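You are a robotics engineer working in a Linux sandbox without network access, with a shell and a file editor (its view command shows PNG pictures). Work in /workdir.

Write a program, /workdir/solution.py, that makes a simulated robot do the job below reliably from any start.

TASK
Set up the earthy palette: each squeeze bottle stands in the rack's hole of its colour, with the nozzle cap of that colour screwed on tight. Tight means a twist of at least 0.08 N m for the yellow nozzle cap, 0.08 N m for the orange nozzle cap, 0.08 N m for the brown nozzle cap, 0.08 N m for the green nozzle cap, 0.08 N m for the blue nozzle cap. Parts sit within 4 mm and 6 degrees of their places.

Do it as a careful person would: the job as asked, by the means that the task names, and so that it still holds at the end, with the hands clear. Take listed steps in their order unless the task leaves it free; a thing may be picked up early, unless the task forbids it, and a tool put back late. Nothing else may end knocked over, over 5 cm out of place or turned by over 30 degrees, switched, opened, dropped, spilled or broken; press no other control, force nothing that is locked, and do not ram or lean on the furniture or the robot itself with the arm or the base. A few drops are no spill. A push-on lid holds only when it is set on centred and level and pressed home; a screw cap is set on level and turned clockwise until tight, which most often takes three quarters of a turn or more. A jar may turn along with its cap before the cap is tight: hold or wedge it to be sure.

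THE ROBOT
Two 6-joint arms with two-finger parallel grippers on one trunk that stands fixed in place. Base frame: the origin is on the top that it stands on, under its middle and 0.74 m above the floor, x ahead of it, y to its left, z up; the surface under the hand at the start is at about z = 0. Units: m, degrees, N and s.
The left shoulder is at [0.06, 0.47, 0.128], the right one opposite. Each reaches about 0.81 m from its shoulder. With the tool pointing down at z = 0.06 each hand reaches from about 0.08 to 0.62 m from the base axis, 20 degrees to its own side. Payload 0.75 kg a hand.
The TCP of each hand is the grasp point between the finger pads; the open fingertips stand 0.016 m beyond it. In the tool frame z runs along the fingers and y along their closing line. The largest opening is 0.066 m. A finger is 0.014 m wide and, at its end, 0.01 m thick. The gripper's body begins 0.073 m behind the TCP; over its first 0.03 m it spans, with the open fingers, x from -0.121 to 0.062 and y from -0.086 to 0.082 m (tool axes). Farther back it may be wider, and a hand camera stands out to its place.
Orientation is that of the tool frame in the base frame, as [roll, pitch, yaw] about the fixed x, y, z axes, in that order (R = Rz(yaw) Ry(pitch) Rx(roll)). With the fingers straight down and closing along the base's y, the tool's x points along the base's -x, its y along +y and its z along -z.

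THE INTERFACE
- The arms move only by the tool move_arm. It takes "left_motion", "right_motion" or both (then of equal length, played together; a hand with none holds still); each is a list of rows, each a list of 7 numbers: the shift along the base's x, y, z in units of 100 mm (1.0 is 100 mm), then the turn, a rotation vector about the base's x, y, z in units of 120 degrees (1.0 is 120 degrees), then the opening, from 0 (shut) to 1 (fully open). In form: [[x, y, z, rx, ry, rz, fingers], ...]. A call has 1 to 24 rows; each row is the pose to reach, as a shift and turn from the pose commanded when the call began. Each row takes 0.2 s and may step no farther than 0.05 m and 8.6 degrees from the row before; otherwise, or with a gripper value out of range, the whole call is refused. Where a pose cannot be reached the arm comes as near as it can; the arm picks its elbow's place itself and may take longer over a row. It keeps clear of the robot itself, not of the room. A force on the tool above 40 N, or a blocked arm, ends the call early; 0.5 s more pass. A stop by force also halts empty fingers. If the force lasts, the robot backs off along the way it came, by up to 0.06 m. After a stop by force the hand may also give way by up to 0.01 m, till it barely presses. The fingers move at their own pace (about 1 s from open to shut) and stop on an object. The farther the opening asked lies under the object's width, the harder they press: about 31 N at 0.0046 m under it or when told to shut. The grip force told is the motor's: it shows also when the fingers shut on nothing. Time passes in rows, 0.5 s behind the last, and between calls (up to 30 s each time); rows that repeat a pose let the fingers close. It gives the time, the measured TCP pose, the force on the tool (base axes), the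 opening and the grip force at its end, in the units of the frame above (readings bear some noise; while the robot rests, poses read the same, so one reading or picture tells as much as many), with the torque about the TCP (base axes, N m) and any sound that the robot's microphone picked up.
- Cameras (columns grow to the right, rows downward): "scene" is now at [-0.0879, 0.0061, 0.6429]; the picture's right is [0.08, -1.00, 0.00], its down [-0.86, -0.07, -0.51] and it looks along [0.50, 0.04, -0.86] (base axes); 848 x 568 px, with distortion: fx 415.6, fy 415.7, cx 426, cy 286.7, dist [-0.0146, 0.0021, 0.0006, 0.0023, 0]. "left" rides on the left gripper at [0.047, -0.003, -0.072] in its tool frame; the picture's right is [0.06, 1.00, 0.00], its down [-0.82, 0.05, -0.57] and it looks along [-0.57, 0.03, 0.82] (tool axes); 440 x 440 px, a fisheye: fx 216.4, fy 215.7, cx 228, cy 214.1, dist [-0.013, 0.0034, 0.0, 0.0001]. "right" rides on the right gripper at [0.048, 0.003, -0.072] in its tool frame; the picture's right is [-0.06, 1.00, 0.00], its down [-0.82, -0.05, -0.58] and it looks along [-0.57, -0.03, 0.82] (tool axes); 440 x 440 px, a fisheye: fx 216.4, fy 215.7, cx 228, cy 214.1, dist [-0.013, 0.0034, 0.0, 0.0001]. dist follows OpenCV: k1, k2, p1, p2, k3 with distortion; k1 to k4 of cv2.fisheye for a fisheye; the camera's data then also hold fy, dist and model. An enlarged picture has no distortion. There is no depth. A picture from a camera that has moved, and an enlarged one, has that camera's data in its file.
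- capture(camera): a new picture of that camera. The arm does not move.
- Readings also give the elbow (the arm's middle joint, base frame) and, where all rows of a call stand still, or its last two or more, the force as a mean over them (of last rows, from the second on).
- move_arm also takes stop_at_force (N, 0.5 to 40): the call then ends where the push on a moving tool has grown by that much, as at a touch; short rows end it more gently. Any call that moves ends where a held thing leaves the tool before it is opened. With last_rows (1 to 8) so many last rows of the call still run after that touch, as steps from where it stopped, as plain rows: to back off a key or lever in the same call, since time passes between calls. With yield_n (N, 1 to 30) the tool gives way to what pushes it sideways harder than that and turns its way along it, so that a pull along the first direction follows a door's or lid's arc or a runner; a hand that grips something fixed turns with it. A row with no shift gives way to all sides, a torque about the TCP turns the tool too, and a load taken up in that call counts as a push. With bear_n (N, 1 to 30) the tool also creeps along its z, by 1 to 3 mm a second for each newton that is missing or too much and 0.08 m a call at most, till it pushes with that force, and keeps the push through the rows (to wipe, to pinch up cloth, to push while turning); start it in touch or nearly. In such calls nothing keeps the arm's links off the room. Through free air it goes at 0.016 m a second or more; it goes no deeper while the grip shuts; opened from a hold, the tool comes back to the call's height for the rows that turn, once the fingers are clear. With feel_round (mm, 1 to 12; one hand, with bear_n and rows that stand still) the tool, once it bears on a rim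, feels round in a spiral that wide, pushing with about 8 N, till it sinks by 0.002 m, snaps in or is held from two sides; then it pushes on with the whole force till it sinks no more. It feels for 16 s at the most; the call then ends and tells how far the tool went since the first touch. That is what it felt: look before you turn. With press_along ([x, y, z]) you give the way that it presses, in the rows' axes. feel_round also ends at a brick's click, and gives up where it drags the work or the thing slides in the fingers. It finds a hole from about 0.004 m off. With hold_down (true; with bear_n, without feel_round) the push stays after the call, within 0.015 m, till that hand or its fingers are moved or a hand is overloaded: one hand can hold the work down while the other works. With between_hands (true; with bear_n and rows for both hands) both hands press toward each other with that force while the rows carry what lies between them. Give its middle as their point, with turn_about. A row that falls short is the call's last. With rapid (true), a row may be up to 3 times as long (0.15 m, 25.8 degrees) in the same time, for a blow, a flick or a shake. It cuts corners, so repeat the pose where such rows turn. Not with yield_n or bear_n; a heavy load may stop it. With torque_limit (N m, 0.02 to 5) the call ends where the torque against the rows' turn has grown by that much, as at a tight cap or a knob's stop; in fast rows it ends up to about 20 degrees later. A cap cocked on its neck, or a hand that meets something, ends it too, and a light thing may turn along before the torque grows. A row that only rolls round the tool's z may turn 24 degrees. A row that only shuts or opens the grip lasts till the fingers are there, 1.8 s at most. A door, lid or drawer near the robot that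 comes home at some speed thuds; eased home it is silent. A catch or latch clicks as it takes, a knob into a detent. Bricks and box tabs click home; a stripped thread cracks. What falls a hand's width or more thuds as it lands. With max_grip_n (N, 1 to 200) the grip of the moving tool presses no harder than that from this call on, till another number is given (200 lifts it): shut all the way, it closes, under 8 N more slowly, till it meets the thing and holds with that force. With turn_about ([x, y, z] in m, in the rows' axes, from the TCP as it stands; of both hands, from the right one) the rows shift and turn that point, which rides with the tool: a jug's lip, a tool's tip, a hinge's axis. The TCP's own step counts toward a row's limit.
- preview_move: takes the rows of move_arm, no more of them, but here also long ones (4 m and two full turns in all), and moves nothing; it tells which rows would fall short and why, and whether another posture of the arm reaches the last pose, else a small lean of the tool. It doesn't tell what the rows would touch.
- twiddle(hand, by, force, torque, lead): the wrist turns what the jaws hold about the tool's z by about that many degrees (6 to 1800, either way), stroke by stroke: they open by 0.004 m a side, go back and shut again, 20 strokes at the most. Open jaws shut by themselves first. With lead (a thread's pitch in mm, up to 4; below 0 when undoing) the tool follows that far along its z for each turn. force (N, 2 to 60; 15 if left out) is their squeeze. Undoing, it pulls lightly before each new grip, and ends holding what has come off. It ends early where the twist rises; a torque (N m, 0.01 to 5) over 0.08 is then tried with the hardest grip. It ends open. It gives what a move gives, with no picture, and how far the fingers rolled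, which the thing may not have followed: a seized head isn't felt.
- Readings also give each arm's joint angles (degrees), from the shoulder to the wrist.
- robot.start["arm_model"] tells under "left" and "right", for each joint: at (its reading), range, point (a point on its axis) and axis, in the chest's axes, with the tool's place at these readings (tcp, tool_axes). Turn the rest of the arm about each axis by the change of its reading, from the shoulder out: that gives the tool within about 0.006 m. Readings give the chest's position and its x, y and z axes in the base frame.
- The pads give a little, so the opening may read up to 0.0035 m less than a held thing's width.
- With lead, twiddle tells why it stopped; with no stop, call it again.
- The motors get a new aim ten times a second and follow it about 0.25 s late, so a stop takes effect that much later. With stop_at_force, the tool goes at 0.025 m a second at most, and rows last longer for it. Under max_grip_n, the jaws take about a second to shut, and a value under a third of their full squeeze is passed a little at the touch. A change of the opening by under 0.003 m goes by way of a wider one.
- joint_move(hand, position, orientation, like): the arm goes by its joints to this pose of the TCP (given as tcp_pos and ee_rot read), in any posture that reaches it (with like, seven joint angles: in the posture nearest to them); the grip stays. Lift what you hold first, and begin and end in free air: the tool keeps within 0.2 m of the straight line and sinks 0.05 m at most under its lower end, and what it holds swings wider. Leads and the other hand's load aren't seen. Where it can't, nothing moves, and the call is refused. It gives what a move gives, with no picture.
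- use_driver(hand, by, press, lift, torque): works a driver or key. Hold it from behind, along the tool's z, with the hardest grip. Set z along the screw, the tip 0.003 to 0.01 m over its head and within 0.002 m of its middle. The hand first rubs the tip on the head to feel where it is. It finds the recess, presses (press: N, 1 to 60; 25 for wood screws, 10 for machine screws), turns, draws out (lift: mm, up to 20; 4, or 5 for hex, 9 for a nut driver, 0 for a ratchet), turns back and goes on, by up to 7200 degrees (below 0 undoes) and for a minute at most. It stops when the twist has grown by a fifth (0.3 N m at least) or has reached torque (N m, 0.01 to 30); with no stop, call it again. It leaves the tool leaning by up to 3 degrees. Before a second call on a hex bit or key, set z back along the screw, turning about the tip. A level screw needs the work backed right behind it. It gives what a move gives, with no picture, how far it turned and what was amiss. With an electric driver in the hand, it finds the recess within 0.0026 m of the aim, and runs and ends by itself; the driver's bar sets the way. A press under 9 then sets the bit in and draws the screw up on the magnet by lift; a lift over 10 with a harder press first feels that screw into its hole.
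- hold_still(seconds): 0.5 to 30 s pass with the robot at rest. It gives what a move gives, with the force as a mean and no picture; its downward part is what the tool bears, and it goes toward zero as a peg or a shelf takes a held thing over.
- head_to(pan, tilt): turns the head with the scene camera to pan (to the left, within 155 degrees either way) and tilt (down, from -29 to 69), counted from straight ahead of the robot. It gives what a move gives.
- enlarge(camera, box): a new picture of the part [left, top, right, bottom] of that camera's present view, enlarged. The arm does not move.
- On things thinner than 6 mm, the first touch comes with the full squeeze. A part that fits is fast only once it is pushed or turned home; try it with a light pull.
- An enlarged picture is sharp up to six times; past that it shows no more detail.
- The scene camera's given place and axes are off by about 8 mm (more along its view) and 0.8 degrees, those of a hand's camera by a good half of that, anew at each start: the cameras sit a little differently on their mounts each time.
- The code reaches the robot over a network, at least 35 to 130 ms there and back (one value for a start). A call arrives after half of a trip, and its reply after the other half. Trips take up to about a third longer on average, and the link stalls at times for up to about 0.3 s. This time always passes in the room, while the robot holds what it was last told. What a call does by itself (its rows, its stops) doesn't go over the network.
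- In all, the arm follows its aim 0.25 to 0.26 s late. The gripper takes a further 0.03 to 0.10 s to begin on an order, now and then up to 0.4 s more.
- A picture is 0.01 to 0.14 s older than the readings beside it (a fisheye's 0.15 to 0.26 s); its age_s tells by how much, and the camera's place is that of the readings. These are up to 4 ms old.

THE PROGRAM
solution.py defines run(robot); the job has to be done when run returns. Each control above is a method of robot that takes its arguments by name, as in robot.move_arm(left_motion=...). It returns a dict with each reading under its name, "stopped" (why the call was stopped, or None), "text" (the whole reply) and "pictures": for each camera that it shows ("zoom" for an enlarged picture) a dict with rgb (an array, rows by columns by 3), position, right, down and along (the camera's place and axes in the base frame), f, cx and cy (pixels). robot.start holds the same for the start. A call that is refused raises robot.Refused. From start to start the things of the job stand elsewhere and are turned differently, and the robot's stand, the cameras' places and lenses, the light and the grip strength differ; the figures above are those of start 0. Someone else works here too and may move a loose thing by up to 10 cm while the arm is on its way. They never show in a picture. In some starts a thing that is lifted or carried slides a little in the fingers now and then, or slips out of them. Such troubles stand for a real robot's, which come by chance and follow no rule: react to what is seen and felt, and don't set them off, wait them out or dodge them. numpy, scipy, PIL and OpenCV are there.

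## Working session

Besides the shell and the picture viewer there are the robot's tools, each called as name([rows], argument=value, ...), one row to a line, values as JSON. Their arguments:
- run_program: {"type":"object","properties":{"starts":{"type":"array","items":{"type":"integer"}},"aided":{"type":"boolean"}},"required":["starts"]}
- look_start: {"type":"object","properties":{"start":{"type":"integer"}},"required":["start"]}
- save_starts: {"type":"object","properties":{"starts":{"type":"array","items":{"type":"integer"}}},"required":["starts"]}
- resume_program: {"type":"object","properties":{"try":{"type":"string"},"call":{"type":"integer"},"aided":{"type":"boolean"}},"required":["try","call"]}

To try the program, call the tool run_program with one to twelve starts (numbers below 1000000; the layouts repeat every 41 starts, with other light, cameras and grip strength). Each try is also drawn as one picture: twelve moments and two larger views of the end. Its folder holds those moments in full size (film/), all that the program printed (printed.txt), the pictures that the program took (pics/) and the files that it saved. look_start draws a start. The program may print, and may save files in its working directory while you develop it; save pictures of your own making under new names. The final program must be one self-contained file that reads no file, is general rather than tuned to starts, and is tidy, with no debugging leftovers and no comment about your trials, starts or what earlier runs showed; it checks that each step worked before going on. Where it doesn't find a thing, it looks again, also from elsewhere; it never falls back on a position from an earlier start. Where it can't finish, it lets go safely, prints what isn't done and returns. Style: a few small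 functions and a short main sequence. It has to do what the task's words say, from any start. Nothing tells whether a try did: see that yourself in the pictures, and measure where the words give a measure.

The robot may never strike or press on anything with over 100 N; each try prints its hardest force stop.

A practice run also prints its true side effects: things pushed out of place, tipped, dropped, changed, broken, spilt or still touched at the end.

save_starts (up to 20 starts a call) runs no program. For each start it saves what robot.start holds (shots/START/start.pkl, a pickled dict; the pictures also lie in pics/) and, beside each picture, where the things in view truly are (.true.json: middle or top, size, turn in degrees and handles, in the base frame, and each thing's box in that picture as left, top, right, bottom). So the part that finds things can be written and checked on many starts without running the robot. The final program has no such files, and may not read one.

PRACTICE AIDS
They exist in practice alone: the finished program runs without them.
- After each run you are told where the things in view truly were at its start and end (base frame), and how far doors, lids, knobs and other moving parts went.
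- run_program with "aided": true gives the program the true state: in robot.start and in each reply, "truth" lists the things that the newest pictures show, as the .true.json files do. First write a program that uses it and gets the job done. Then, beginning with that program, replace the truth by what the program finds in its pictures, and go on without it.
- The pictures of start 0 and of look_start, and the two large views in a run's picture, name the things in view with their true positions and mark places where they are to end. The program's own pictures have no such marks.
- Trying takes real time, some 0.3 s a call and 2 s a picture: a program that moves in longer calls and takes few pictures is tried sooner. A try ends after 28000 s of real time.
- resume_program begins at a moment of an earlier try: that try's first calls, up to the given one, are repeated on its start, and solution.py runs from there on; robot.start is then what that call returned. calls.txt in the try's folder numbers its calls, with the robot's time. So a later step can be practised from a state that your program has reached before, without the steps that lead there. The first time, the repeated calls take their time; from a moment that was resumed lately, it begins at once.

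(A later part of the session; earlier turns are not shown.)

```bash
cd /workdir/dev; cat p1.py p2.py p3.py
```

```text
"""Set up the earthy palette: every bottle into its hole, then every cap screwed on tight.

Lengths are in metres, angles in degrees. A pose is a 4x4 matrix in the base frame; most
functions take stacks of them. A bottle's or cap's pose has its origin at the foot, z along the axis.
"""
import time
from collections import namedtuple
from contextlib import suppress
from functools import cached_property
from itertools import cycle

import cv2
import numpy as np
from numpy.linalg import inv, norm
from scipy.optimize import least_squares, linear_sum_assignment
from scipy.spatial.distance import cdist
from scipy.spatial.transform import Rotation

X, Y, Z = range(3)
UP = np.array([0.0, 0.0, 1.0])

COLOURS = ("yellow", "orange", "brown", "green", "blue")

# profile: corners as (height, radius); bore: the rim of the opening; painted: how many corners bear the colour;
# pinch: the height at which it is held; overlap: how far it slips into or over its place; rests: the leans at which it stays put, the steadiest last.
Shape = namedtuple("Shape", "name profile bore painted radius length pinch overlap rests")
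BOTTLE = Shape("bottle", ((0, 0.017), (0.0025, 0.0199), (0.0733, 0.0199), (0.0869, 0.0102), (0.1021, 0.0102)),
               (0.1021, 0.0085), 4, 0.02, 0.102, 0.056, 0.026, (0, 90))
CAP = Shape("cap", ((0, 0.0142), (0.016, 0.0142), (0.017, 0.0126), (0.017, 0.007), (0.0455, 0.0018)),
            (0, 0.011), 5, 0.014, 0.046, 0.012, 0.008, (0, 90, 113))
Thing = namedtuple("Thing", "colour shape")

TABLE = np.array([1.25, 0.7])  # it has walls behind it and on its right
BOARD = np.array([0.74, 0.31, 0.014])
RACK = np.array([0.33, 0.082, 0.034])
LEAFLET, LEAFLET_LEAN = np.array([0.42, 0.3]), 28
HOLES_X, HOLE_Y, HOLE_RADIUS = 0.064 * np.arange(-2, 3), 0.007, 0.0207
LABEL, LABEL_Y = np.array([0.046, 0.018]), -0.029


class Setback(Exception):
    """A step did not work out; the scene has to be looked at anew."""


# ---------------------------------------------------------------- geometry

def shift(x=0.0, y=0.0, z=0.0):
    offset = np.stack(np.broadcast_arrays(x, y, z), -1)
    pose = np.zeros(offset.shape[:-1] + (4, 4)) + np.eye(4)
    pose[..., :3, 3] = offset
    return pose


def turn(axis, angle):
    i, j, angle = (axis + 1) % 3, (axis + 2) % 3, np.radians(angle)
    pose = np.zeros(angle.shape + (4, 4)) + np.eye(4)
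    pose[..., i, i] = pose[..., j, j] = np.cos(angle)
    pose[..., j, i], pose[..., i, j] = np.sin(angle), -np.sin(angle)
    return pose


def nudge(step):
    """The pose made of a shift and a rotation vector."""
    pose = shift(*step[:3])
    pose[:3, :3] = Rotation.from_rotvec(step[3:], degrees=True).as_matrix()
    return pose


def step_between(start, end):
    """Shift and rotation vector, in base axes, that lead from one pose to another."""
    rotation = Rotation.from_matrix(end[..., :3, :3] @ start[..., :3, :3].swapaxes(-1, -2))
    return np.concatenate([place(end) - place(start), rotation.as_rotvec(degrees=True)], -1)


def place(pose):
    return pose[..., :3, 3]


def carry(pose, points):
    return points @ pose[..., :3, :3].swapaxes(-1, -2) + pose[..., None, :3, 3]


def unit(vectors):
    return vectors / (norm(vectors, axis=-1, keepdims=True) + 1e-12)


def heading(vector):
    return np.degrees(np.arctan2(vector[..., 1], vector[..., 0]))


def tilt_of(pose):
    return np.degrees(np.arccos(np.clip(pose[..., 2, 2], -1, 1)))


def lean_of(pose, yaw):
    """How far a pose's z axis leans towards a heading."""
    axis = (turn(Z, -yaw) @ pose)[..., :3, 2]
    return np.degrees(np.arctan2(axis[..., 0], axis[..., 2]))


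def grid(*ranges):
    """Every combination of the values, as one flat array for each range."""
    return [values.ravel() for values in np.meshgrid(*ranges, indexing="ij")]


# ---------------------------------------------------------------- kinematics

SIDES = {"left": 1, "right": -1}
UPPER_ARM, FOREARM, HAND, PINCH, REACH = np.array([0.06, 0.0, 0.3]), 0.3, 0.1997, 0.008, 0.596
# Joints: waist, shoulder, elbow, forearm roll, wrist pitch, wrist twist.
LIMITS = np.array([[-130, -70, 31, -140, 15, -168], [130, 65, 170, 140, 120, 168]])


def shoulder_of(side):
    return np.array([0.06, 0.47 * SIDES[side], 0.128])


def links(side, joints):
    """Poses of the upper arm, the forearm and the tool."""
    waist, shoulder, elbow, roll, pitch, twist = np.moveaxis(joints, -1, 0)
    upper = shift(*shoulder_of(side)) @ turn(Z, waist) @ turn(Y, shoulder)
    fore = upper @ shift(*UPPER_ARM) @ turn(Y, elbow - 90)
    wrist = fore @ shift(FOREARM) @ turn(X, roll) @ turn(Y, pitch) @ turn(X, twist)
    return upper, fore, wrist @ turn(Y, 90) @ shift(z=HAND)


def tool_at(side, joints):
    return links(side, joints)[2]


def joints_for(side, tool):
    """Joint angles for a tool pose; NaN where it is out of reach."""
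    wrist = place(tool @ shift(z=-HAND)) - shoulder_of(side)
    reach, upper, kink = norm(wrist, axis=-1), norm(UPPER_ARM), np.arctan2(UPPER_ARM[0], UPPER_ARM[2])
    with np.errstate(invalid="ignore"):
        opening = np.arccos((upper ** 2 + reach ** 2 - FOREARM ** 2) / (2 * upper * reach))
        shoulder = np.degrees(np.arccos(wrist[..., 2] / reach) - opening - kink)
        elbow = np.degrees(np.arccos((reach ** 2 - upper ** 2 - FOREARM ** 2) / (2 * upper * FOREARM)) + kink)
        rest = turn(Y, 90 - shoulder - elbow) @ turn(Z, -heading(wrist)) @ tool @ turn(Y, -90)
        hand = np.degrees([np.arctan2(rest[..., 1, 0], -rest[..., 2, 0]), np.arccos(rest[..., 0, 0]),
                           np.arctan2(rest[..., 0, 1], rest[..., 0, 2])])
    return np.stack([heading(wrist), shoulder, elbow, *hand], -1)


def friction(side, joints):
    """How far each joint trails its command; the shoulder's share grows with the lever of the arm's weight."""
    lever = norm((place(tool_at(side, joints) @ shift(z=-0.1)) - shoulder_of(side))[:2])
    return np.array([0.13, 0.3 + 1.8 * lever, 0.43, 0.16, 0.22, 0.17])


def allowed(joints):
    return ((joints >= LIMITS[0]) & (joints <= LIMITS[1])).all(-1)


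def within_reach(side, tool):
    """The pose leaned about the TCP, if need be, until the arm reaches it."""
    out, back = place(tool) - shoulder_of(side), -tool[..., :3, 2]
    far, axis = norm(out, axis=-1), unit(np.cross(out, back))
    least, given = np.arccos(np.clip([(REACH ** 2 - far ** 2 - HAND ** 2) / (2 * far * HAND), (unit(out) * back).sum(-1)], -1, 1))
    lean = Rotation.from_rotvec((axis * np.maximum(least - given, 0)[..., None]).reshape(-1, 3)).as_matrix()
    leaned = tool.copy()
    leaned[..., :3, :3] = lean.reshape(far.shape + (3, 3)) @ tool[..., :3, :3]
    return leaned


def hand_pose(point, yaw, tilt=0.0):
    """The tool pinching at a point with its closing line level, leaning about that line."""
    return shift(*np.moveaxis(point, -1, 0)) @ turn(Z, yaw) @ turn(Y, np.add(tilt, 180)) @ shift(z=-PINCH)


def above(tool, height):
    """The tool drawn back upwards, square to its closing line."""
    way = unit(UP - tool[..., 2:3, 1] * tool[..., :3, 1]) * np.expand_dims(height, -1)
    return shift(*np.moveaxis(way, -1, 0)) @ tool


def hand_balls(width):
    """The hand as balls (x, y, z, radius) in the tool frame."""
    balls = [(-0.088, 0, -0.113, 0.038), (-0.05, 0, -0.125, 0.025), (0.05, 0, -0.081, 0.018),
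             (0, 0, -0.145, 0.04), (0, 0, -0.2, 0.045)]
    balls += [(x, y, -0.092, 0.026) for x in (-0.018, 0.012) for y in np.linspace(-0.064, 0.064, 5)]
    for z, half, radius in ((14, 7, 2), (9, 9, 3), (2, 12, 4.5), (-8, 15, 7), (-22, 20, 10), (-40, 26, 13), (-58, 30, 14)):
        balls += [(x * (half - radius) / 1000, y * (width / 2 + radius / 1000), z / 1000, radius / 1000)
                  for x in (-1, 1) for y in (-1, 1)]
    return np.array(balls)


def thing_balls(shape):
    heights = np.arange(0.7 * shape.radius, shape.length, 0.009)
    return np.c_[np.outer(heights, UP), np.interp(heights, *np.transpose(shape.profile))]


def moved_balls(pose, balls):
    centres = carry(pose, balls[:, :3])
    return np.concatenate([centres, np.broadcast_to(balls[:, 3:], centres.shape[:-1] + (1,))], -1)


FINGERS = slice(15, None)
UPPER_BALLS = np.array([(0, 0, z, 0.04) for z in (0.18, 0.24, 0.3)] + [(*UPPER_ARM, 0.06)])
FORE_BALLS = np.array([(x, 0, 0, 0.05) for x in np.arange(0.05, FOREARM, 0.05)])


def arm_balls(side, joints, hand):
    return np.concatenate([moved_balls(*pair) for pair in zip(links(side, joints), (UPPER_BALLS, FORE_BALLS, hand))], -2)


# ---------------------------------------------------------------- pictures and edges

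# Log ratios (red to green, green to blue), against grey: the five COLOURS, then grey things and wood.
TINTS = (((0.19, 0.7), (0.22, 1.0), (0.27, 1.4)), ((0.52, 0.5), (0.62, 0.75), (0.72, 1.15)),
         ((0.22, 0.08), (0.33, 0.22), (0.38, 0.42)), ((-0.2, 0.4), (-0.42, 0.62)), ((-0.12, -0.3), (-0.33, -0.52)),
         ((0, 0), (0.05, 0.1)), ((0.13, 0.28), (0.17, 0.4)))
GREY, WOOD = 5, 6


def tint_gaps(rgb, grey):
    """How far colours lie from each entry of TINTS."""
    tones = np.log(rgb * grey.mean() / grey + 6)
    warm, sallow = tones[..., 0] - tones[..., 1], tones[..., 1] - tones[..., 2]
    return np.array([np.min([4 * (warm - u) ** 2 + (sallow - v) ** 2 for u, v in tints], 0) for tints in TINTS])


class View:
    """A picture together with the pose and lens of its camera."""

    def __init__(self, picture, grey=(1, 1, 1)):
        self.rgb, self.grey = np.asarray(picture["rgb"], np.float32), np.float32(grey)
        self.tones, self.light = np.log(self.rgb + 10), (self.rgb / 255) ** 2.2  # blur is even only in the light itself
        self.pose = shift(*picture["position"])
        self.pose[:3, :3] = Rotation.from_matrix(np.array([picture[k] for k in ("right", "down", "along")]).T).as_matrix()
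        self.focal = np.array([picture["f"], picture.get("fy", picture["f"])])
        self.centre = np.array([picture["cx"], picture["cy"]])
        self.size = np.array(self.rgb.shape[1::-1])
        self.fisheye, self.lens = picture.get("model") == "fisheye", picture.get("dist", np.zeros(4))
        self.given, self.reading = self.pose, None
        self.in_front = self.blockers = np.zeros((0, 4))  # balls that hide what is behind them

    def project(self, points, pose=None):
        local = carry(inv(self.pose if pose is None else pose), points)
        flat = local[..., :2] / np.maximum(local[..., 2:], 1e-3)
        square = (flat ** 2).sum(-1, keepdims=True)
        if self.fisheye:
            angle = np.arctan(np.sqrt(square))
            flat = unit(flat) * angle * np.polyval([*self.lens[::-1], 1], angle ** 2)
        else:
            skew = np.array([self.lens[3], self.lens[2]])
            flat = flat * (np.polyval([self.lens[1], self.lens[0], 1], square) + 2 * (flat @ skew)[..., None]) + square * skew
        return flat * self.focal + self.centre

    @cached_property
    def paints(self):
        """For each pixel, the index in TINTS of the nearest colour."""
        return tint_gaps(cv2.GaussianBlur(self.rgb, None, 0.6), self.grey).argmin(0).astype(np.uint8)

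    def shows(self, index):
        return (self.paints == index).astype(np.float32)

    def erase(self, points):
        """Take no notice of the colours within the hull of some points."""
        points = points[unit(points - place(self.pose)) @ self.pose[:3, 2] > 0.3]
        if len(points):
            cv2.fillConvexPoly(self.paints, cv2.convexHull(np.int32(self.project(points).round())), len(TINTS))

    def block(self, balls):
        """Reckon with these balls besides those that are always in front."""
        self.blockers = np.vstack([self.in_front, balls])

    def sees(self, points):
        """Whether points lie in the picture and behind none of the blocking balls."""
        pixels, rays, balls = self.project(points), points - place(self.pose), self.blockers[:, :3] - place(self.pose)
        along = np.clip(unit(rays) @ balls.T, 0, norm(rays, axis=1)[:, None])
        hidden = norm(along[..., None] * unit(rays)[:, None] - balls, axis=-1) < self.blockers[:, 3] + 0.003
        lit = not self.fisheye or norm(pixels - self.centre, axis=1) < 0.48 * self.size[0]
        return ((pixels > 4) & (pixels < self.size - 5)).all(1) & ~hidden.any(1) & lit


def sample(image, pixels):
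    """Image values at a 2-D array of pixel positions."""
    return cv2.remap(image, pixels.astype(np.float32), None, cv2.INTER_LINEAR, borderMode=cv2.BORDER_REPLICATE)


def find_edges(view, image, outline, reach):
    """The strongest edge across each outline point: its pixel, its normal and whether there is one."""
    pixels = view.project(outline[:, :3])
    along = unit(view.project(outline[:, :3] + 1e-4 * outline[:, 3:]) - pixels)
    across, steps = along[:, ::-1] * [1, -1], np.arange(-reach - 1.5, reach + 1.6, 0.5)
    lines = pixels[:, None] + steps[:, None] * across[:, None]
    profile = sum(sample(image, lines + side * along[:, None]) for side in (-1, 0, 1)) / 3
    slope, steps = norm((profile[:, 4:] - profile[:, :-4]) / (profile.mean(1, keepdims=True) + 0.008), axis=-1), steps[2:-2]
    best = np.clip((slope * np.exp(-0.5 * (steps / reach) ** 2)).argmax(1), 1, len(steps) - 2)
    before, peak, after = (slope[np.arange(len(best)), best + k] for k in (-1, 0, 1))
    offset = steps[best] + 0.5 * np.clip((before - after) / (2 * (before - 2 * peak + after) - 1e-6), -1, 1)
    return pixels + offset[:, None] * across, across, (peak > 0.17) & (peak >= before) & (peak >= after)


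Fit = namedtuple("Fit", "pose share weight")


def moved_outline(pose, outline):
    return np.c_[carry(pose, outline[:, :3]), outline[:, 3:] @ pose[:3, :3].T]


def fit_outline(view, outline, pose, spread, reaches, axes=None, image=None):
    """Move a pose until its outline lies on the picture's edges, searching ever fewer pixels to each side.

    The outline holds points and tangents in the thing's own frame, or is a function of the eye's place that gives them.
    spread is how far the pose may be off, along and about the axes. The fit's share is the part of the outline
    that is matched; its weight is the inverse of the doubt that is left.
    """
    axes = pose if axes is None else axes
    start, step = inv(axes) @ pose, np.zeros(6)
    for reach in reaches:
        shown = outline(place(inv(pose) @ view.pose)) if callable(outline) else outline
        shown = shown[view.sees(carry(pose, shown[:, :3]))]
        if len(shown) < 20:
            return Fit(pose, 0.0, np.zeros((6, 6)))
        pixels, normals, found = find_edges(view, view.light if image is None else image, moved_outline(pose, shown), reach)

        def misses(trial):
            return ((view.project(carry(axes @ nudge(trial * spread) @ start, shown[:, :3])) - pixels) * normals).sum(1)[found]

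        scale = max(reach / 4, 0.5)
        result = least_squares(lambda trial: np.r_[np.arcsinh(3 * misses(trial) / scale) / 3, trial], step, max_nfev=15)
        step, pose = result.x, axes @ nudge(result.x * spread) @ start
    return Fit(pose, (np.abs(misses(step)) < reach / 2).sum() / len(shown), np.linalg.qr(result.jac)[1] / spread)


def rectangle(width, depth, x=0.0, y=0.0, pitch=0.008):
    """Points and tangents round a rectangle."""
    rows = [(x + t, y + side * depth / 2, 0, 1, 0, 0) for side in (-1, 1) for t in np.arange(pitch / 2, width, pitch) - width / 2]
    rows += [(x + side * width / 2, y + t, 0, 0, 1, 0) for side in (-1, 1) for t in np.arange(pitch / 2, depth, pitch) - depth / 2]
    return np.array(rows)


def circle(radius, x=0.0, y=0.0, z=0.0, count=24):
    angle = np.arange(count) * 2 * np.pi / count
    cos, sin = np.cos(angle), np.sin(angle)
    return np.c_[x + radius * cos, y + radius * sin, z + 0 * cos, -sin, cos, 0 * cos]


RACK_OUTLINE = np.vstack([rectangle(*RACK[:2])] + [circle(HOLE_RADIUS, x, HOLE_Y) for x in HOLES_X]
                         + [rectangle(*LABEL, x, LABEL_Y, 0.006) for x in HOLES_X])
TABLE_OUTLINE = np.array([row for row in rectangle(*TABLE, y=-TABLE[1] / 2) if row[1] > -0.6])
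BOARD_OUTLINE = rectangle(*BOARD[:2], pitch=0.01)
LEAFLET_OUTLINE = rectangle(*LEAFLET, y=LEAFLET[1] / 2)


def flatten(view, image, plane, half, cell):
    """The image as it lies on a plane, in a square about the plane's origin."""
    ticks = cell * np.arange(-round(half / cell), round(half / cell) + 1)
    x, y = np.meshgrid(ticks, ticks)
    return sample(image, view.project(carry(plane, np.stack([x, y, 0 * x], -1))))


def edge_field(image):
    """The direction of the edges at each pixel, as cosine and sine of twice its angle; zero where there are none."""
    down, right = np.gradient(cv2.GaussianBlur(image, None, 0.7), axis=(0, 1))
    doubled = ((right + 1j * down) ** 2).sum(-1) / ((right ** 2 + down ** 2).sum(-1) + 0.004)
    return cv2.GaussianBlur(np.dstack([doubled.real, doubled.imag]).astype(np.float32), None, 0.8)


def search_plane(view, outline, plane, reach, yaws, cell=0.003):
    """The pose within a plane at which a flat outline lies best along the picture's edges."""
    half = round(norm(outline[:, :2], axis=1).max() / cell) + 1
    field = edge_field(flatten(view, view.tones, plane, reach + half * cell, cell))
    results = []
    for yaw in yaws:
        spots = np.round(carry(turn(Z, yaw), outline[:, :3]) / cell).astype(int) + half
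        angles = 2 * np.radians(heading(outline[:, 3:]) + yaw + 90)
        template = np.zeros((2 * half + 1, 2 * half + 1, 2), np.float32)
        template[spots[:, 1], spots[:, 0]] = np.c_[np.cos(angles), np.sin(angles)]
        scores = cv2.matchTemplate(field, template, cv2.TM_CCORR)
        _, score, _, spot = cv2.minMaxLoc(scores)
        results.append((score, yaw, *((np.array(spot) - len(scores) // 2) * cell)))
    _, yaw, x, y = max(results)
    return plane @ shift(x, y) @ turn(Z, yaw)


FREE = np.array([0.02, 0.02, 0.02, 4, 4, 4])
FLAT = np.array([0.02, 0.02, 1e-5, 1e-3, 1e-3, 4])


# ---------------------------------------------------------------- bottles and caps in pictures

def round_outline(shape, eye):
    """The rims and flanks of a bottle or cap that show as edges from a point of view."""
    heights, radii = np.transpose([(0, 0), *shape.profile, (shape.profile[-1][0], 0)])
    rise, flare = np.diff(heights), np.diff(radii)
    rows = [circle(shape.bore[1], z=shape.bore[0], count=40)] if abs(eye[2] - shape.bore[0]) > 0.4 * norm(eye[:2]) else []
    for corner in range(1, len(radii) - 1):
        rim = circle(radii[corner], z=heights[corner], count=int(4000 * radii[corner]))
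        below, above = (rise[face] * (unit(rim[:, :2]) @ eye[:2] - radii[face]) > flare[face] * (eye[2] - heights[face])
                        for face in (corner - 1, corner))
        rows.append(rim[(below != above) | (below & (corner == shape.painted < len(shape.profile)))])
    for face in np.flatnonzero(rise):
        cos = (radii[face] + flare[face] / rise[face] * (eye[2] - heights[face])) / norm(eye[:2])
        for angle in np.radians(heading(eye)) + np.arccos(cos) * np.array([-1, 1]) if abs(cos) < 1 else ():
            start = np.array([radii[face] * np.cos(angle), radii[face] * np.sin(angle), heights[face]])
            line = np.array([flare[face] * np.cos(angle), flare[face] * np.sin(angle), rise[face]])
            parts = np.linspace(0, 1, int(norm(np.cross(line, unit(eye - start))) / 0.0015) + 2)[1:-1, None]
            rows.append(np.c_[start + parts * line, unit(line) + 0 * parts])
    rows = np.vstack(rows)
    rays = rows[:, None, :3] + np.arange(0.002, 0.1, 0.002)[:, None] * unit(eye - rows[:, None, :3])
    inside = norm(rays[..., :2], axis=-1) < np.interp(rays[..., 2], heights[1:-1], radii[1:-1], 0, 0) - 0.0002
    return rows[~inside.any(1)]


def resting(shape, point, yaw, lean):
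    """The pose of a thing that leans towards a heading and touches the level of a point with its middle above it."""
    heights, radii = np.transpose(shape.profile)
    angle = np.radians(lean)[..., None]
    height = (radii * np.abs(np.sin(angle)) - (heights - shape.length / 2) * np.cos(angle)).max(-1)
    return shift(*np.moveaxis(point, -1, 0)) @ shift(z=height) @ turn(Z, yaw) @ turn(Y, lean) @ shift(z=-shape.length / 2)


def middle_of(shape, pose):
    return place(pose @ shift(z=shape.length / 2))


def silhouette(shape, rings, tilt, size):
    """What to expect at each pixel: the colour, no background (less so on faces seen at a glance, which mirror), edges."""
    mask, (rise, flare) = np.zeros((size, size, 3), np.float32), np.diff(shape.profile, axis=0).T
    facing = np.maximum(np.cos(np.arctan2(rise, -flare) - np.radians(tilt)), 0.4)
    for face in range(len(rise))[::1 if tilt < 90 else -1]:
        weights = (1, 1, -0.7 * facing[face] ** 2) if face + 1 < shape.painted else (0, 1, 0)
        cv2.fillConvexPoly(mask, cv2.convexHull(np.vstack(rings[face:face + 2])), weights, shift=4)
    if tilt < 35:
        cv2.fillConvexPoly(mask, rings[-1], (1, 1, 0), shift=4)
    return np.dstack([mask[..., 0], mask[..., 2], edge_field(mask[..., :2])])


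def match_colour(view, thing, poses, reach, cell=0.001):
    """Slide the silhouette of each pose across the line of sight to where it suits the picture best.

    Gives, best first, (merit, share of the silhouette that has the colour, pose moved there).
    """
    shape, middle = thing.shape, middle_of(thing.shape, poses[0])
    ray = place(view.pose) - middle
    plane = shift(*middle) @ turn(Z, heading(ray)) @ turn(Y, np.degrees(np.arccos(unit(ray)[2])))
    rims = np.array([circle(radius, z=height)[:, :3] for height, radius in (*shape.profile, shape.bore)])
    rims = carry((inv(plane) @ poses)[:, None], rims)
    rims = rims[..., :2] / np.maximum(1 - rims[..., 2:] / norm(ray), 0.3) / cell
    half, results = int(np.abs(rims).max()) + 3, []
    colour, background, tones = (flatten(view, image, plane, reach + half * cell, cell) for image in
                                 (view.shows(COLOURS.index(thing.colour)), view.shows(GREY) + view.shows(WOOD), view.tones))
    flat = np.dstack([colour, background, edge_field(tones)])
    for pose, rings in zip(poses, np.int32((rims + half) * 16)):
        template = silhouette(shape, rings, tilt_of(inv(plane) @ pose), 2 * half + 1)
        _, merit, _, (x, y) = cv2.minMaxLoc(cv2.matchTemplate(flat, template, cv2.TM_CCORR))
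        share = (flat[y:y + len(template), x:x + len(template)] * template)[..., :2].sum() / template[..., 0].sum()
        results.append((merit, share, shift(*plane[:3, :2] @ (np.array([x, y]) + half - len(flat) // 2) * cell) @ pose))
    return sorted(results, key=lambda result: -result[0])


def fit_thing(view, thing, pose, spread, axes=np.eye(4)):
    """Refine the pose of a bottle or cap on its edges; spread is given along and about the axes, at its middle."""
    middle = middle_of(thing.shape, pose)
    millimetre = norm(view.project(middle + np.eye(3) / 1000) - view.project(middle[None])) / np.sqrt(2)
    paint = cv2.GaussianBlur(view.shows(COLOURS.index(thing.colour)), None, 0.8)
    axes = shift(*(middle - place(axes))) @ axes
    for image, reaches in ((np.dstack([view.light, paint + 0.1]), (3, 2)), (view.light, (1.2, 0.8))):
        fit = fit_outline(view, lambda eye: round_outline(thing.shape, eye), pose, np.array(spread),
                          [max(reach * millimetre, 2) for reach in reaches], axes, image)
        pose = fit.pose
    return fit


def slid_to_height(shape, pose, eye, height):
    """The pose moved along the line of sight until its middle is at a height."""
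    ray = middle_of(shape, pose) - eye
    return shift(*(ray * ((height - eye[2]) / ray[2] - 1))) @ pose
```

```bash
cd /workdir/dev; cat p4.py p5.py p6.py
```

```text
# ---------------------------------------------------------------- cameras and arms

class Camera:
    """A camera whose true pose differs from the given one by errors that calibration finds."""

    def __init__(self, robot, name):
        self.robot, self.name, self.grey = robot, name, np.ones(3)
        self.errors = np.zeros(len(self.DOUBT))

    def develop(self, picture):
        view = View(picture, self.grey)
        view.pose = self.true_pose(view)
        return view

    def look(self):
        """A picture taken at rest."""
        time.sleep(0.3)
        self.view = self.develop(self.robot.capture(camera=self.name)["pictures"][self.name])
        return self.view


class Head(Camera):
    DOUBT = np.array([0.008, 0.008, 0.012, 0.8, 0.8, 0.8])

    def __init__(self, robot):
        super().__init__(robot, "scene")
        self.pans = cycle((0, 8, -8))

    def aim_anew(self):
        self.robot.head_to(pan=next(self.pans), tilt=60)

    def true_pose(self, view):
        pivot = shift(*place(view.given))
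        return pivot @ nudge(self.errors) @ inv(pivot) @ view.given

    def close_up(self, point, radius=0.1):
        """An enlarged picture of what lies round a point of the last one."""
        view = self.view
        half = view.size * np.clip(radius * view.focal[1] / norm(point - place(view.pose)) / view.size[1], 1 / 12, 0.4)
        centre = np.clip(view.project(point[None])[0], half, view.size - half)
        box = np.r_[centre - half, centre + half].astype(int).tolist()
        return self.develop(self.robot.enlarge(camera=self.name, box=box)["pictures"]["zoom"])


ROW_LIMITS = np.array([0.05, 8.6])
WIDEST = 0.066
STIFFNESS = np.array([4.6, 4.0])  # of shoulder and elbow, N m for each degree
BREAKAWAY = 1.0  # the lead that the shoulder takes up before it pushes


def parked(side):
    return joints_for(side, hand_pose(np.array([0.38, 0.42 * SIDES[side], 0.26]), -9 * SIDES[side]))


def spaced(points, lengths, steps):
    """Points along a polyline at the given distances from its start."""
    distances = np.r_[0, np.cumsum(lengths + 1e-9)]
    return np.stack([np.interp(steps, distances, column) for column in points.T], -1)


def filled(route, pitch):
    """A route of joint angles with steps of no more than a pitch."""
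    lengths = np.abs(np.diff(route, axis=0)).max(1)
    return spaced(route, lengths, np.linspace(0, lengths.sum(), int(lengths.sum() / pitch) + 8))


class Arm(Camera):
    """One arm with its camera: what is commanded, where it truly is, and what it holds."""

    DOUBT = np.repeat([2, 2, 0.004, 0.5], 3)  # the joints' zeros, then the camera's mount

    def __init__(self, robot, side):
        super().__init__(robot, side)
        self.side, self.opening, self.held, self.hold = side, WIDEST, None, None
        self.note(robot.start)
        self.lens = inv(self.tool) @ View(robot.start["pictures"][side]).pose
        self.anchor()

    def note(self, reply):
        tool = shift(*reply[self.side + "_tcp_pos"])
        tool[:3, :3] = Rotation.from_euler("xyz", reply[self.side + "_ee_rot"], degrees=True).as_matrix()
        self.reading, self.width = joints_for(self.side, tool), reply[self.side + "_grip_width"]
        self.twist, self.push = np.dot(reply[self.side + "_ft_torque"], -tool[:3, 2]), reply[self.side + "_contact_force"][2]

    @property
    def joints(self):
        return self.reading + self.errors[:6]

    @property
    def tool(self):
        return tool_at(self.side, self.joints)

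    def develop(self, picture):
        view = View(picture, self.grey)
        view.reading = self.reading
        view.in_front = view.blockers = moved_balls(self.tool, hand_balls(self.width)[FINGERS])
        view.pose = self.true_pose(view)
        return view

    def true_pose(self, view):
        tool, read = tool_at(self.side, view.reading + self.errors[:6]), tool_at(self.side, view.reading)
        return tool @ nudge(self.errors[6:]) @ inv(read) @ view.given

    def anchor(self):
        """Command the parking pose absolutely, so that later relative commands are known exactly."""
        self.command = parked(self.side) - self.errors[:6]
        tool = tool_at(self.side, self.command)
        angles = Rotation.from_matrix(tool[:3, :3]).as_euler("xyz", degrees=True)
        self.note(self.robot.joint_move(hand=self.side, position=place(tool).tolist(), orientation=angles.tolist()))
        self.sag = self.command - self.reading

    def motion(self, commands):
        """Joint commands as the robot takes them, one to a row."""
        steps = step_between(tool_at(self.side, self.command), tool_at(self.side, commands))
        rows = np.c_[steps * np.repeat([10, 1 / 120], 3), np.full(len(commands), self.opening / WIDEST)]
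        return {self.side + "_motion": rows.tolist()}

    def send(self, commands):
        for part in np.array_split(commands, -(-len(commands) // 24)):
            reply = self.robot.move_arm(**self.motion(part))
            self.note(reply)
            self.command = part[-1]
            if reply["stopped"] or "out of reach" in reply["text"]:
                self.command = self.reading + (0 if reply["stopped"] else self.sag)
                raise Setback(f"the {self.side} arm was stopped: {reply['stopped'] or 'out of reach'}")

    def admits(self, joints):
        """Whether the robot, which keeps clear of itself, lets the arm go straight to a posture."""
        command = joints - self.errors[:6] + self.sag + friction(self.side, joints) * np.sign(joints - self.joints)
        return "short" not in self.robot.preview_move(**self.motion(command[None]))["text"]

    def follow(self, waypoints, speed, learning):
        """Move through true joint angles at a share of the top speed, leading each joint by its sag and friction.

        What is missed at the end is put down to sag by the share `learning`, which must be 0 in contact.
        """
        route = filled(np.vstack([self.joints, waypoints]), 0.5) - self.errors[:6]
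        lag, commands = self.command - self.reading - self.sag, [self.command]
        for previous, joints in zip(route, route[1:]):
            most = friction(self.side, joints)
            lag = np.clip(np.clip(lag, -most, most) + (joints - previous) / 0.15 * most, -most, most)
            commands.append(joints + self.sag + lag)
        self.glide(np.array(commands), speed)
        self.sag += learning * np.clip(route[-1] - self.reading, -1.5, 1.5)

    def glide(self, commands, speed):
        """Play a path of joint commands at an even pace, easing into its end."""
        tools = tool_at(self.side, commands)
        lengths = (norm(step_between(tools[:-1], tools[1:]).reshape(-1, 2, 3), axis=-1) / ROW_LIMITS).max(1)
        paces = np.cumsum([1] * int(lengths.sum() / speed + 0.7) + [0.4])
        self.send(spaced(commands, lengths, lengths.sum() * paces / paces[-1]))

    def line(self, tool, speed=0.35, learning=0.5):
        """Move the tool straight to a pose, as far as the arm's reach lets it."""
        start = self.tool
        step = step_between(start, tool)
        tools = [shift(*place(start)) @ nudge(step * part) @ shift(*-place(start)) @ start for part in np.linspace(0.2, 1, 5)]
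        route = joints_for(self.side, within_reach(self.side, np.array(tools)))
        if not np.all(np.abs(np.diff(np.vstack([self.joints, route]), axis=0)) < 40):
            raise Setback(f"the {self.side} arm cannot move straight to its goal")
        self.follow(route, speed, learning)

    def settle(self, tool, tolerance):
        """Move the tool to a pose in free air and correct it until it is near enough or bears on something."""
        for slack in (0, 0, 0.0004, 0.0008, 0.0015, 0.003):
            self.line(tool)
            miss = norm(place(tool) - place(self.tool))
            if miss < tolerance + slack or self.push > 20:
                break
        if miss > tolerance + 0.003:
            raise Setback(f"something is in the way of the {self.side} hand")

    def spin(self, angle):
        """Turn the wrist's twist joint alone."""
        self.send(self.command + np.outer(np.linspace(0, angle, int(abs(angle) / 22) + 2)[1:], np.eye(6)[5]))

    def press(self, force):
        """Bear straight down on what the tool rests on, loading shoulder and elbow so that it does not push sideways."""
        _, fore, tool = links(self.side, self.joints)
        levers = norm((place(tool) - [shoulder_of(self.side), place(fore)])[:, :2], axis=1)
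        command = self.reading + self.sag
        command[1:3] += force * levers / STIFFNESS + [BREAKAWAY * (force > 0), 0]
        self.glide(np.array([self.command, command]), 0.3)

    def grip(self, opening):
        self.opening = opening
        self.send(self.command[None])


# ---------------------------------------------------------------- the workplace

THINGS = [Thing(colour, shape) for shape in (BOTTLE, CAP) for colour in COLOURS]
THREAD, FULL_THREAD = 0.006, 720  # how far a cap screws down, and over what angle
MAST_BALLS = np.array([(0, 0, 0, 0.055)] + [(-0.2 * z, 0, z, 0.04) for z in np.arange(0.04, 0.6, 0.04)])
BASE_BALLS = np.array([(0, 0, 0, 0.045)] + [(*point[:3], radius) for ring, z, radius in ((0.066, -0.07, 0.042), (0.085, -0.128, 0.018))
                                           for point in circle(ring, z=z, count=12)])  # from the shoulder


def slab(top, size):
    """A box, as the pose of its middle and its half size, from the pose of its top face."""
    return top @ shift(z=-size[2] / 2), np.divide(size, 2)


def corners(box):
    return carry(box[0], np.transpose(grid(*np.outer(box[1], (-1, 1)))))


def box_gap(box, points):
    """Distance of points from a box; negative inside."""
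    beyond = np.abs(carry(inv(box[0]), points)) - box[1]
    return norm(np.maximum(beyond, 0), axis=-1) + np.minimum(beyond.max(-1), 0)


class Cell:
    """The robot and what it knows of its workplace."""

    def __init__(self, robot):
        self.head, self.arms = Head(robot), [Arm(robot, side) for side in SIDES]
        self.rack = self.holes = self.board = self.leaflet = None
        self.table = None  # its least and greatest x and y
        self.loose, self.placed, self.tight = {}, set(), set()
        self.stops = {thing: [] for thing in THINGS}  # where each has been put down on its way
        self.sweeps, self.mishaps = 0, np.zeros((0, 6))  # postures in which something went wrong

    def goal(self, thing):
        height = 0 if thing.shape is BOTTLE else BOTTLE.length - CAP.overlap - THREAD * (thing in self.tight)
        return self.rack @ shift(self.holes[thing.colour], HOLE_Y, height - BOTTLE.overlap)

    def things(self):
        return self.loose | {thing: self.goal(thing) for thing in self.placed}

    def held(self):
        return [arm.held for arm in self.arms if arm.held]

    def missing(self):
        return [thing for thing in THINGS if thing not in (*self.loose, *self.placed, *self.held())]

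    def undone(self):
        return [thing for thing in THINGS if thing not in (self.tight if thing.shape is CAP else self.placed)]

    def forget(self, thing):
        self.loose.pop(thing, None)
        self.placed.discard(thing)
        self.tight.discard(thing)

    def board_gap(self, points):
        """Distance from the board's edge as seen from above; negative over the board."""
        return box_gap((self.board, BOARD / 2 + UP), points)

    def over_rack(self, point):
        return box_gap((self.rack, RACK / 2 + UP), point[None])[0] < 0

    def floor_at(self, points):
        return BOARD[2] * (self.board_gap(points) < 0)

    def robot_balls(self, without=None):
        balls = [MAST_BALLS] + [moved_balls(shift(*shoulder_of(side)), BASE_BALLS) for side in SIDES]
        return np.vstack(balls + [arm_balls(arm.side, arm.joints, hand_balls(arm.width)) for arm in self.arms if arm is not without])

    def thing_balls(self, without=None, ahead=False):
        """All things but one; ahead adds the bottles where they are going to stand."""
        things = [*self.things().items(), *((thing, self.goal(thing)) for thing in THINGS if ahead and thing.shape is BOTTLE)]
        return np.vstack([moved_balls(pose, thing_balls(thing.shape)) for thing, pose in things if thing != without] + [np.zeros((0, 4))])

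    def boxes(self):
        """Rack, leaflet and walls; as long as no thing has been found, also all the space where one may be."""
        (_, right), (back, _) = self.table
        boxes = [slab(self.rack, RACK), slab(self.leaflet @ shift(y=LEAFLET[1] / 2, z=0.005), (*(LEAFLET + 0.02), 0.06)),
                 slab(shift(back + 0.5, 0, 2), (1, 4, 4)), slab(shift(0, right - 0.5, 2), (4, 1, 4))]
        return boxes if self.things() else boxes + [slab(shift(0.4, 0, 0.13), (0.8, 1.2, 0.13))]


def find_rack(view, guess, reach, yaws, spread):
    """The best fit of the rack near a guess; its row of holes also matches when shifted by one."""
    start = search_plane(view, RACK_OUTLINE, guess, reach, yaws)
    fits = [fit_outline(view, RACK_OUTLINE, start @ shift(x), spread, (6, 4, 2, 1.5)) for x in HOLES_X[np.abs(HOLES_X) < reach]]
    return max(fits, key=lambda fit: fit.share)


def tone_of(view, plane, size):
    """The colour in which a picture shows most of a rectangle."""
    x, y = grid(*np.linspace(-0.47, 0.47, 40) * np.array(size)[:2, None])
    points = carry(plane, np.c_[x, y, 0 * x])
    return np.median(sample(view.rgb, view.project(points[view.sees(points)])[None])[0], 0)


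def read_labels(cell, view):
    """The place of each colour's hole along the rack."""
    tones = np.array([tone_of(view, cell.rack @ shift(x, LABEL_Y), LABEL - 0.006) for x in HOLES_X])
    return dict(zip(COLOURS, HOLES_X[linear_sum_assignment(tint_gaps(tones, cell.head.grey)[:len(COLOURS)])[1]]))


def find_furniture(cell):
    """Find the grey board, the leaflet behind it and the edges of the table."""
    view = cell.head.look()
    board = search_plane(view, BOARD_OUTLINE, shift(0.3, 0, BOARD[2]) @ turn(Z, -90), 0.15, range(-8, 9))
    cell.board = fit_outline(view, BOARD_OUTLINE, board, FLAT, (3, 2)).pose
    cell.head.grey = view.grey = tone_of(view, cell.board, BOARD)
    plane = cell.board @ shift(y=BOARD[1] / 2 + 0.025, z=-BOARD[2]) @ turn(X, 90 - LEAFLET_LEAN)
    leaflet = search_plane(view, LEAFLET_OUTLINE, plane, 0.17, range(-2, 3))
    ray = place(leaflet) - place(view.pose)
    cell.leaflet = shift(*(-ray * leaflet[2, 3] / ray[2])) @ leaflet
    back, middle, _ = place(search_plane(view, TABLE_OUTLINE, shift(0.68) @ turn(Z, -90), 0.11, range(-1, 2), 0.005))
    cell.table = np.array([[back - TABLE[1], middle - TABLE[0] / 2], [back - 0.025, middle + TABLE[0] / 2]])


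# ---------------------------------------------------------------- calibration

def adjust(cell, sightings):
    """Fit the errors of cameras and joints, and the rack's place, to all sightings of it; gives their misfits."""
    cameras, rack = [cell.head, *cell.arms], cell.rack
    doubts = [camera.DOUBT for camera in cameras] + [FLAT]

    def misses(values):
        *errors, step = np.split(values * np.concatenate(doubts), np.cumsum([len(doubt) for doubt in doubts[:-1]]))
        for camera, error in zip(cameras, errors):
            camera.errors = error
        cell.rack = rack @ nudge(step)
        gaps = np.array([inv(fit.pose) @ view.pose @ inv(camera.true_pose(view)) @ cell.rack for camera, view, fit in sightings])
        gaps = np.array([fit.weight for _, _, fit in sightings]) @ step_between(np.eye(4), gaps)[..., None]
        return np.r_[gaps.ravel() / 3, values]

    start = np.concatenate([camera.errors / camera.DOUBT for camera in cameras] + [np.zeros(6)])
    return norm(misses(least_squares(misses, start, max_nfev=8).x)[:-len(start)].reshape(-1, 6), axis=1)


def viewpoints(cell, arm, count):
    """Postures from which the hand's camera looks down on the rack: the best first, then as unlike as can be."""
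    x, y, z, yaw, tilt = grid(*np.linspace(-0.2, 0.2, 5) * [[1], [1]], (0.13, 0.18), np.arange(0, 360, 30), (-30, 0, 30))
    tools = hand_pose(place(cell.rack) + np.c_[x, y, z], yaw, tilt)
    seen, joints = carry(inv(tools @ arm.lens), corners(slab(cell.rack, RACK))), joints_for(arm.side, tools)
    merit = unit(seen)[..., 2].mean(1) + unit(place(tools @ arm.lens) - place(cell.rack))[:, 2] / 2
    usable = allowed(joints)
    usable[usable] = clearance(cell, arm, joints[usable], hand_balls(WIDEST)) > 0.015
    joints = joints[usable][np.argsort(-merit[usable])[:50]]
    spots, chosen = joints * [1, 1, 1, 0.7, 0.7, 0.3], [0]
    while len(chosen) < count:
        chosen.append(cdist(spots, spots[chosen]).min(1).argmax())
    return joints[chosen]


def sight(cell, sightings, camera, view, guess):
    """Add a picture of the rack to the calibration, if it agrees with those before."""
    fit = fit_outline(view, RACK_OUTLINE, guess, FREE, (10, 6, 4, 2, 1.5))
    if fit.share > 0.45 and adjust(cell, sightings + [(camera, view, fit)]).max() < 6:
        sightings.append((camera, view, fit))
        return True
    if not sightings:
        raise Setback("the rack is not to be seen")
    adjust(cell, sightings)
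    return False


def calibrate_hand(cell, sightings, arm):
    """Take the hand's camera round the rack."""
    tones = []
    for joints in viewpoints(cell, arm, 10):
        travel(cell, arm, joints)
        view = arm.look()
        if sight(cell, sightings, arm, view, cell.rack if tones else find_rack(view, cell.rack, 0.035, range(-8, 9, 2), FREE).pose):
            tones.append(tone_of(view, cell.board, BOARD))
        if len(tones) == 6:
            break
    park(cell, arm)
    if len(tones) < 4:
        raise Setback(f"the {arm.side} hand's pictures of the rack do not agree")
    arm.grey = np.median(tones, 0)


def calibrate(cell):
    """Learn how cameras and joints truly sit, from pictures of the rack."""
    for camera in (cell.head, *cell.arms):
        camera.errors = 0 * camera.DOUBT
    cell.head.aim_anew()
    rack = find_rack(cell.head.look(), shift(0.3, 0, BOARD[2] + RACK[2]), 0.3, np.arange(0, 360, 2.5), FREE).pose
    cell.rack, sightings = shift(*place(rack)[:2], BOARD[2] + RACK[2]) @ turn(Z, heading(rack[:3, 0])), []
    close_up = cell.head.close_up(place(rack), 0.19)
    sight(cell, sightings, cell.head, close_up, rack)
    find_furniture(cell)
    for arm in cell.arms:
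        calibrate_hand(cell, sightings, arm)
    find_furniture(cell)
    close_up.pose = cell.head.true_pose(close_up)
    cell.holes = read_labels(cell, close_up)


# ---------------------------------------------------------------- finding the things

def erase_known(cell, view, without=None):
    """Blank out the colours of what is known to be there."""
    mast = np.vstack([circle(0.06)[:, :3], circle(0.04, -0.04, z=0.3)[:, :3]])
    rack = carry(cell.rack @ shift(z=np.array([0, -RACK[2]])), rectangle(*RACK[:2] + 0.003)[:, :3]).reshape(-1, 3)
    for points in (rack, carry(cell.leaflet, LEAFLET_OUTLINE[:, :3]), mast):
        view.erase(points)
    for thing, pose in cell.things().items():
        if thing != without:
            view.erase(carry(pose, np.vstack([circle(radius + 0.003, z=height)[:, :3] for height, radius in thing.shape.profile])))


def grounded(cell, shape, pose, eye):
    """The pose moved along the line of sight until the thing rests on the board, or else on the table."""
    rise = middle_of(shape, resting(shape, np.zeros(3), 0, tilt_of(pose)))[2]
    on_board = slid_to_height(shape, pose, eye, BOARD[2] + rise)
    return on_board if cell.floor_at(middle_of(shape, on_board)) else slid_to_height(shape, pose, eye, rise)


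def locate(cell, view, thing, point, reach):
    """The pose in which a loose thing rests near a point, or None if the picture does not show it there."""
    shape, eye = thing.shape, place(view.pose)
    erase_known(cell, view, thing)
    view.block(cell.thing_balls(thing))
    last_yaw = heading(cell.loose.get(thing, np.eye(4))[:3, 2])
    yaws, leans = (np.r_[0, values] for values in grid(last_yaw + np.arange(0, 360, 10), shape.rests[1:]))
    poses = shift(*point) @ turn(Z, yaws) @ turn(Y, leans) @ shift(z=-shape.length / 2)
    matches = match_colour(view, thing, np.array([grounded(cell, shape, pose, eye) for pose in poses]), reach)
    best = {(round(tilt_of(pose)), pose[:3, 2] @ matches[0][2][:3, 2] > 0): rank for rank, (_, _, pose) in reversed(list(enumerate(matches)))}
    fits = [(fit_thing(view, thing, grounded(cell, shape, pose, eye), (0.004, 0.004, 0.002, 1.5, 1.5, 10)), merit / matches[0][0])
            for merit, cover, pose in (matches[rank] for rank in {0, 1, *best.values()}) if cover > 0.1 and merit > 0.6 * matches[0][0]]
    fit, _ = max(fits, key=lambda pair: pair[0].share + pair[1] / 2, default=(None, 0))
    if fit is None or cell.over_rack(middle_of(shape, fit.pose)) or fit.share < max(0.42, fit_in_place(cell, view, thing).share):
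        return None
    lean = tilt_of(fit.pose) * (tilt_of(fit.pose) > 20)
    yaw = heading(fit.pose[:3, 2]) * (lean > 0)
    return shift(*middle_of(shape, fit.pose)) @ turn(Z, yaw) @ turn(Y, lean) @ shift(z=-shape.length / 2)


def still_there(view, thing, pose):
    """Whether a picture shows a thing's colour just where it is thought to be."""
    _, cover, match = match_colour(view, thing, pose[None], 0.015)[0]
    return cover > 0.25 and norm(place(match) - place(pose)) < 0.006


def patches(cell, view, thing):
    """Points over the table behind which a picture shows most of a thing's colour."""
    plane, window = shift(0.3, 0, 0.03), round(thing.shape.radius / 0.0015)
    flat = cv2.blur(flatten(view, view.shows(COLOURS.index(thing.colour)), plane, 0.75, 0.003), (window, window))
    y, x = 0.003 * (np.indices(flat.shape) - len(flat) // 2)
    points = carry(plane, np.dstack([x, y, 0 * x]))
    flat *= ((points[..., :2] > cell.table[0]) & (points[..., :2] < cell.table[1])).all(-1)
    for _ in range(3):
        _, peak, _, spot = cv2.minMaxLoc(flat)
        if peak > 0.2:
            yield points[spot[::-1]]
        cv2.circle(flat, spot, 2 * window, 0, -1)


def search(cell, camera, thing):
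    """Look for a thing lying or standing loose in a camera's last picture."""
    erase_known(cell, camera.view, thing)
    for point in patches(cell, camera.view, thing):
        pose = locate(cell, camera.close_up(point) if camera is cell.head else camera.view, thing, point, 0.7 * thing.shape.length)
        if pose is not None:
            cell.loose[thing] = pose
            return


def fit_in_place(cell, view, thing):
    """How a bottle in its hole, or a cap on its bottle, fits a picture; the share is 0 without its colour there."""
    view.block(cell.thing_balls(thing))
    fit = fit_thing(view, thing, cell.goal(thing), (0.002, 0.002, 0.002, 1, 1, 1))
    there = fit.share and norm(place(fit.pose) - place(cell.goal(thing))) < 0.007
    return fit if there and match_colour(view, thing, fit.pose[None], 0.002)[0][1] > 0.1 else fit._replace(share=0.0)


def track_rack(cell, view):
    """Follow the rack if it has been shifted."""
    view.block(cell.thing_balls())
    fit = fit_outline(view, RACK_OUTLINE, cell.rack, FLAT, (4, 2, 1.5))
    if fit.share < 0.5:
        fit = max(fit, find_rack(view, cell.rack, 0.13, np.arange(-45, 46, 2.5), FLAT), key=lambda one: one.share)
    if fit.share > 0.35:
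        cell.rack = fit.pose


def survey(cell):
    """With the arms parked, check on the loose things, and look for all that are not where they were."""
    view = cell.head.look()
    view.in_front = cell.robot_balls()
    track_rack(cell, view)
    doubted = [thing for thing, pose in cell.loose.items() if not still_there(view, thing, pose)]
    for thing in doubted + cell.missing():
        search(cell, cell.head, thing)
    for thing in cell.missing():
        if fit_in_place(cell, cell.head.close_up(place(cell.goal(thing))), thing).share > 0.45:
            cell.placed.add(thing)


def sweep(cell):
    """Look for missing things with the hands' cameras, from above the whole table."""
    for arm in cell.arms:
        for x, y, yaw in ((0.4, 0.32, 0), (0.4, 0.14, -45), (0.22, 0.14, -45), (0.22, 0.14, -150), (0.4, 0.32, 130)):
            joints = joints_for(arm.side, hand_pose(np.array([x, y * SIDES[arm.side], 0.24]), yaw * SIDES[arm.side]))
            if cell.missing() and allowed(joints) and clearance(cell, arm, joints[None], hand_balls(WIDEST))[0] > 0.02:
                travel(cell, arm, joints)
                arm.look()
                for thing in cell.missing():
                    search(cell, arm, thing)
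        park(cell, arm)
```

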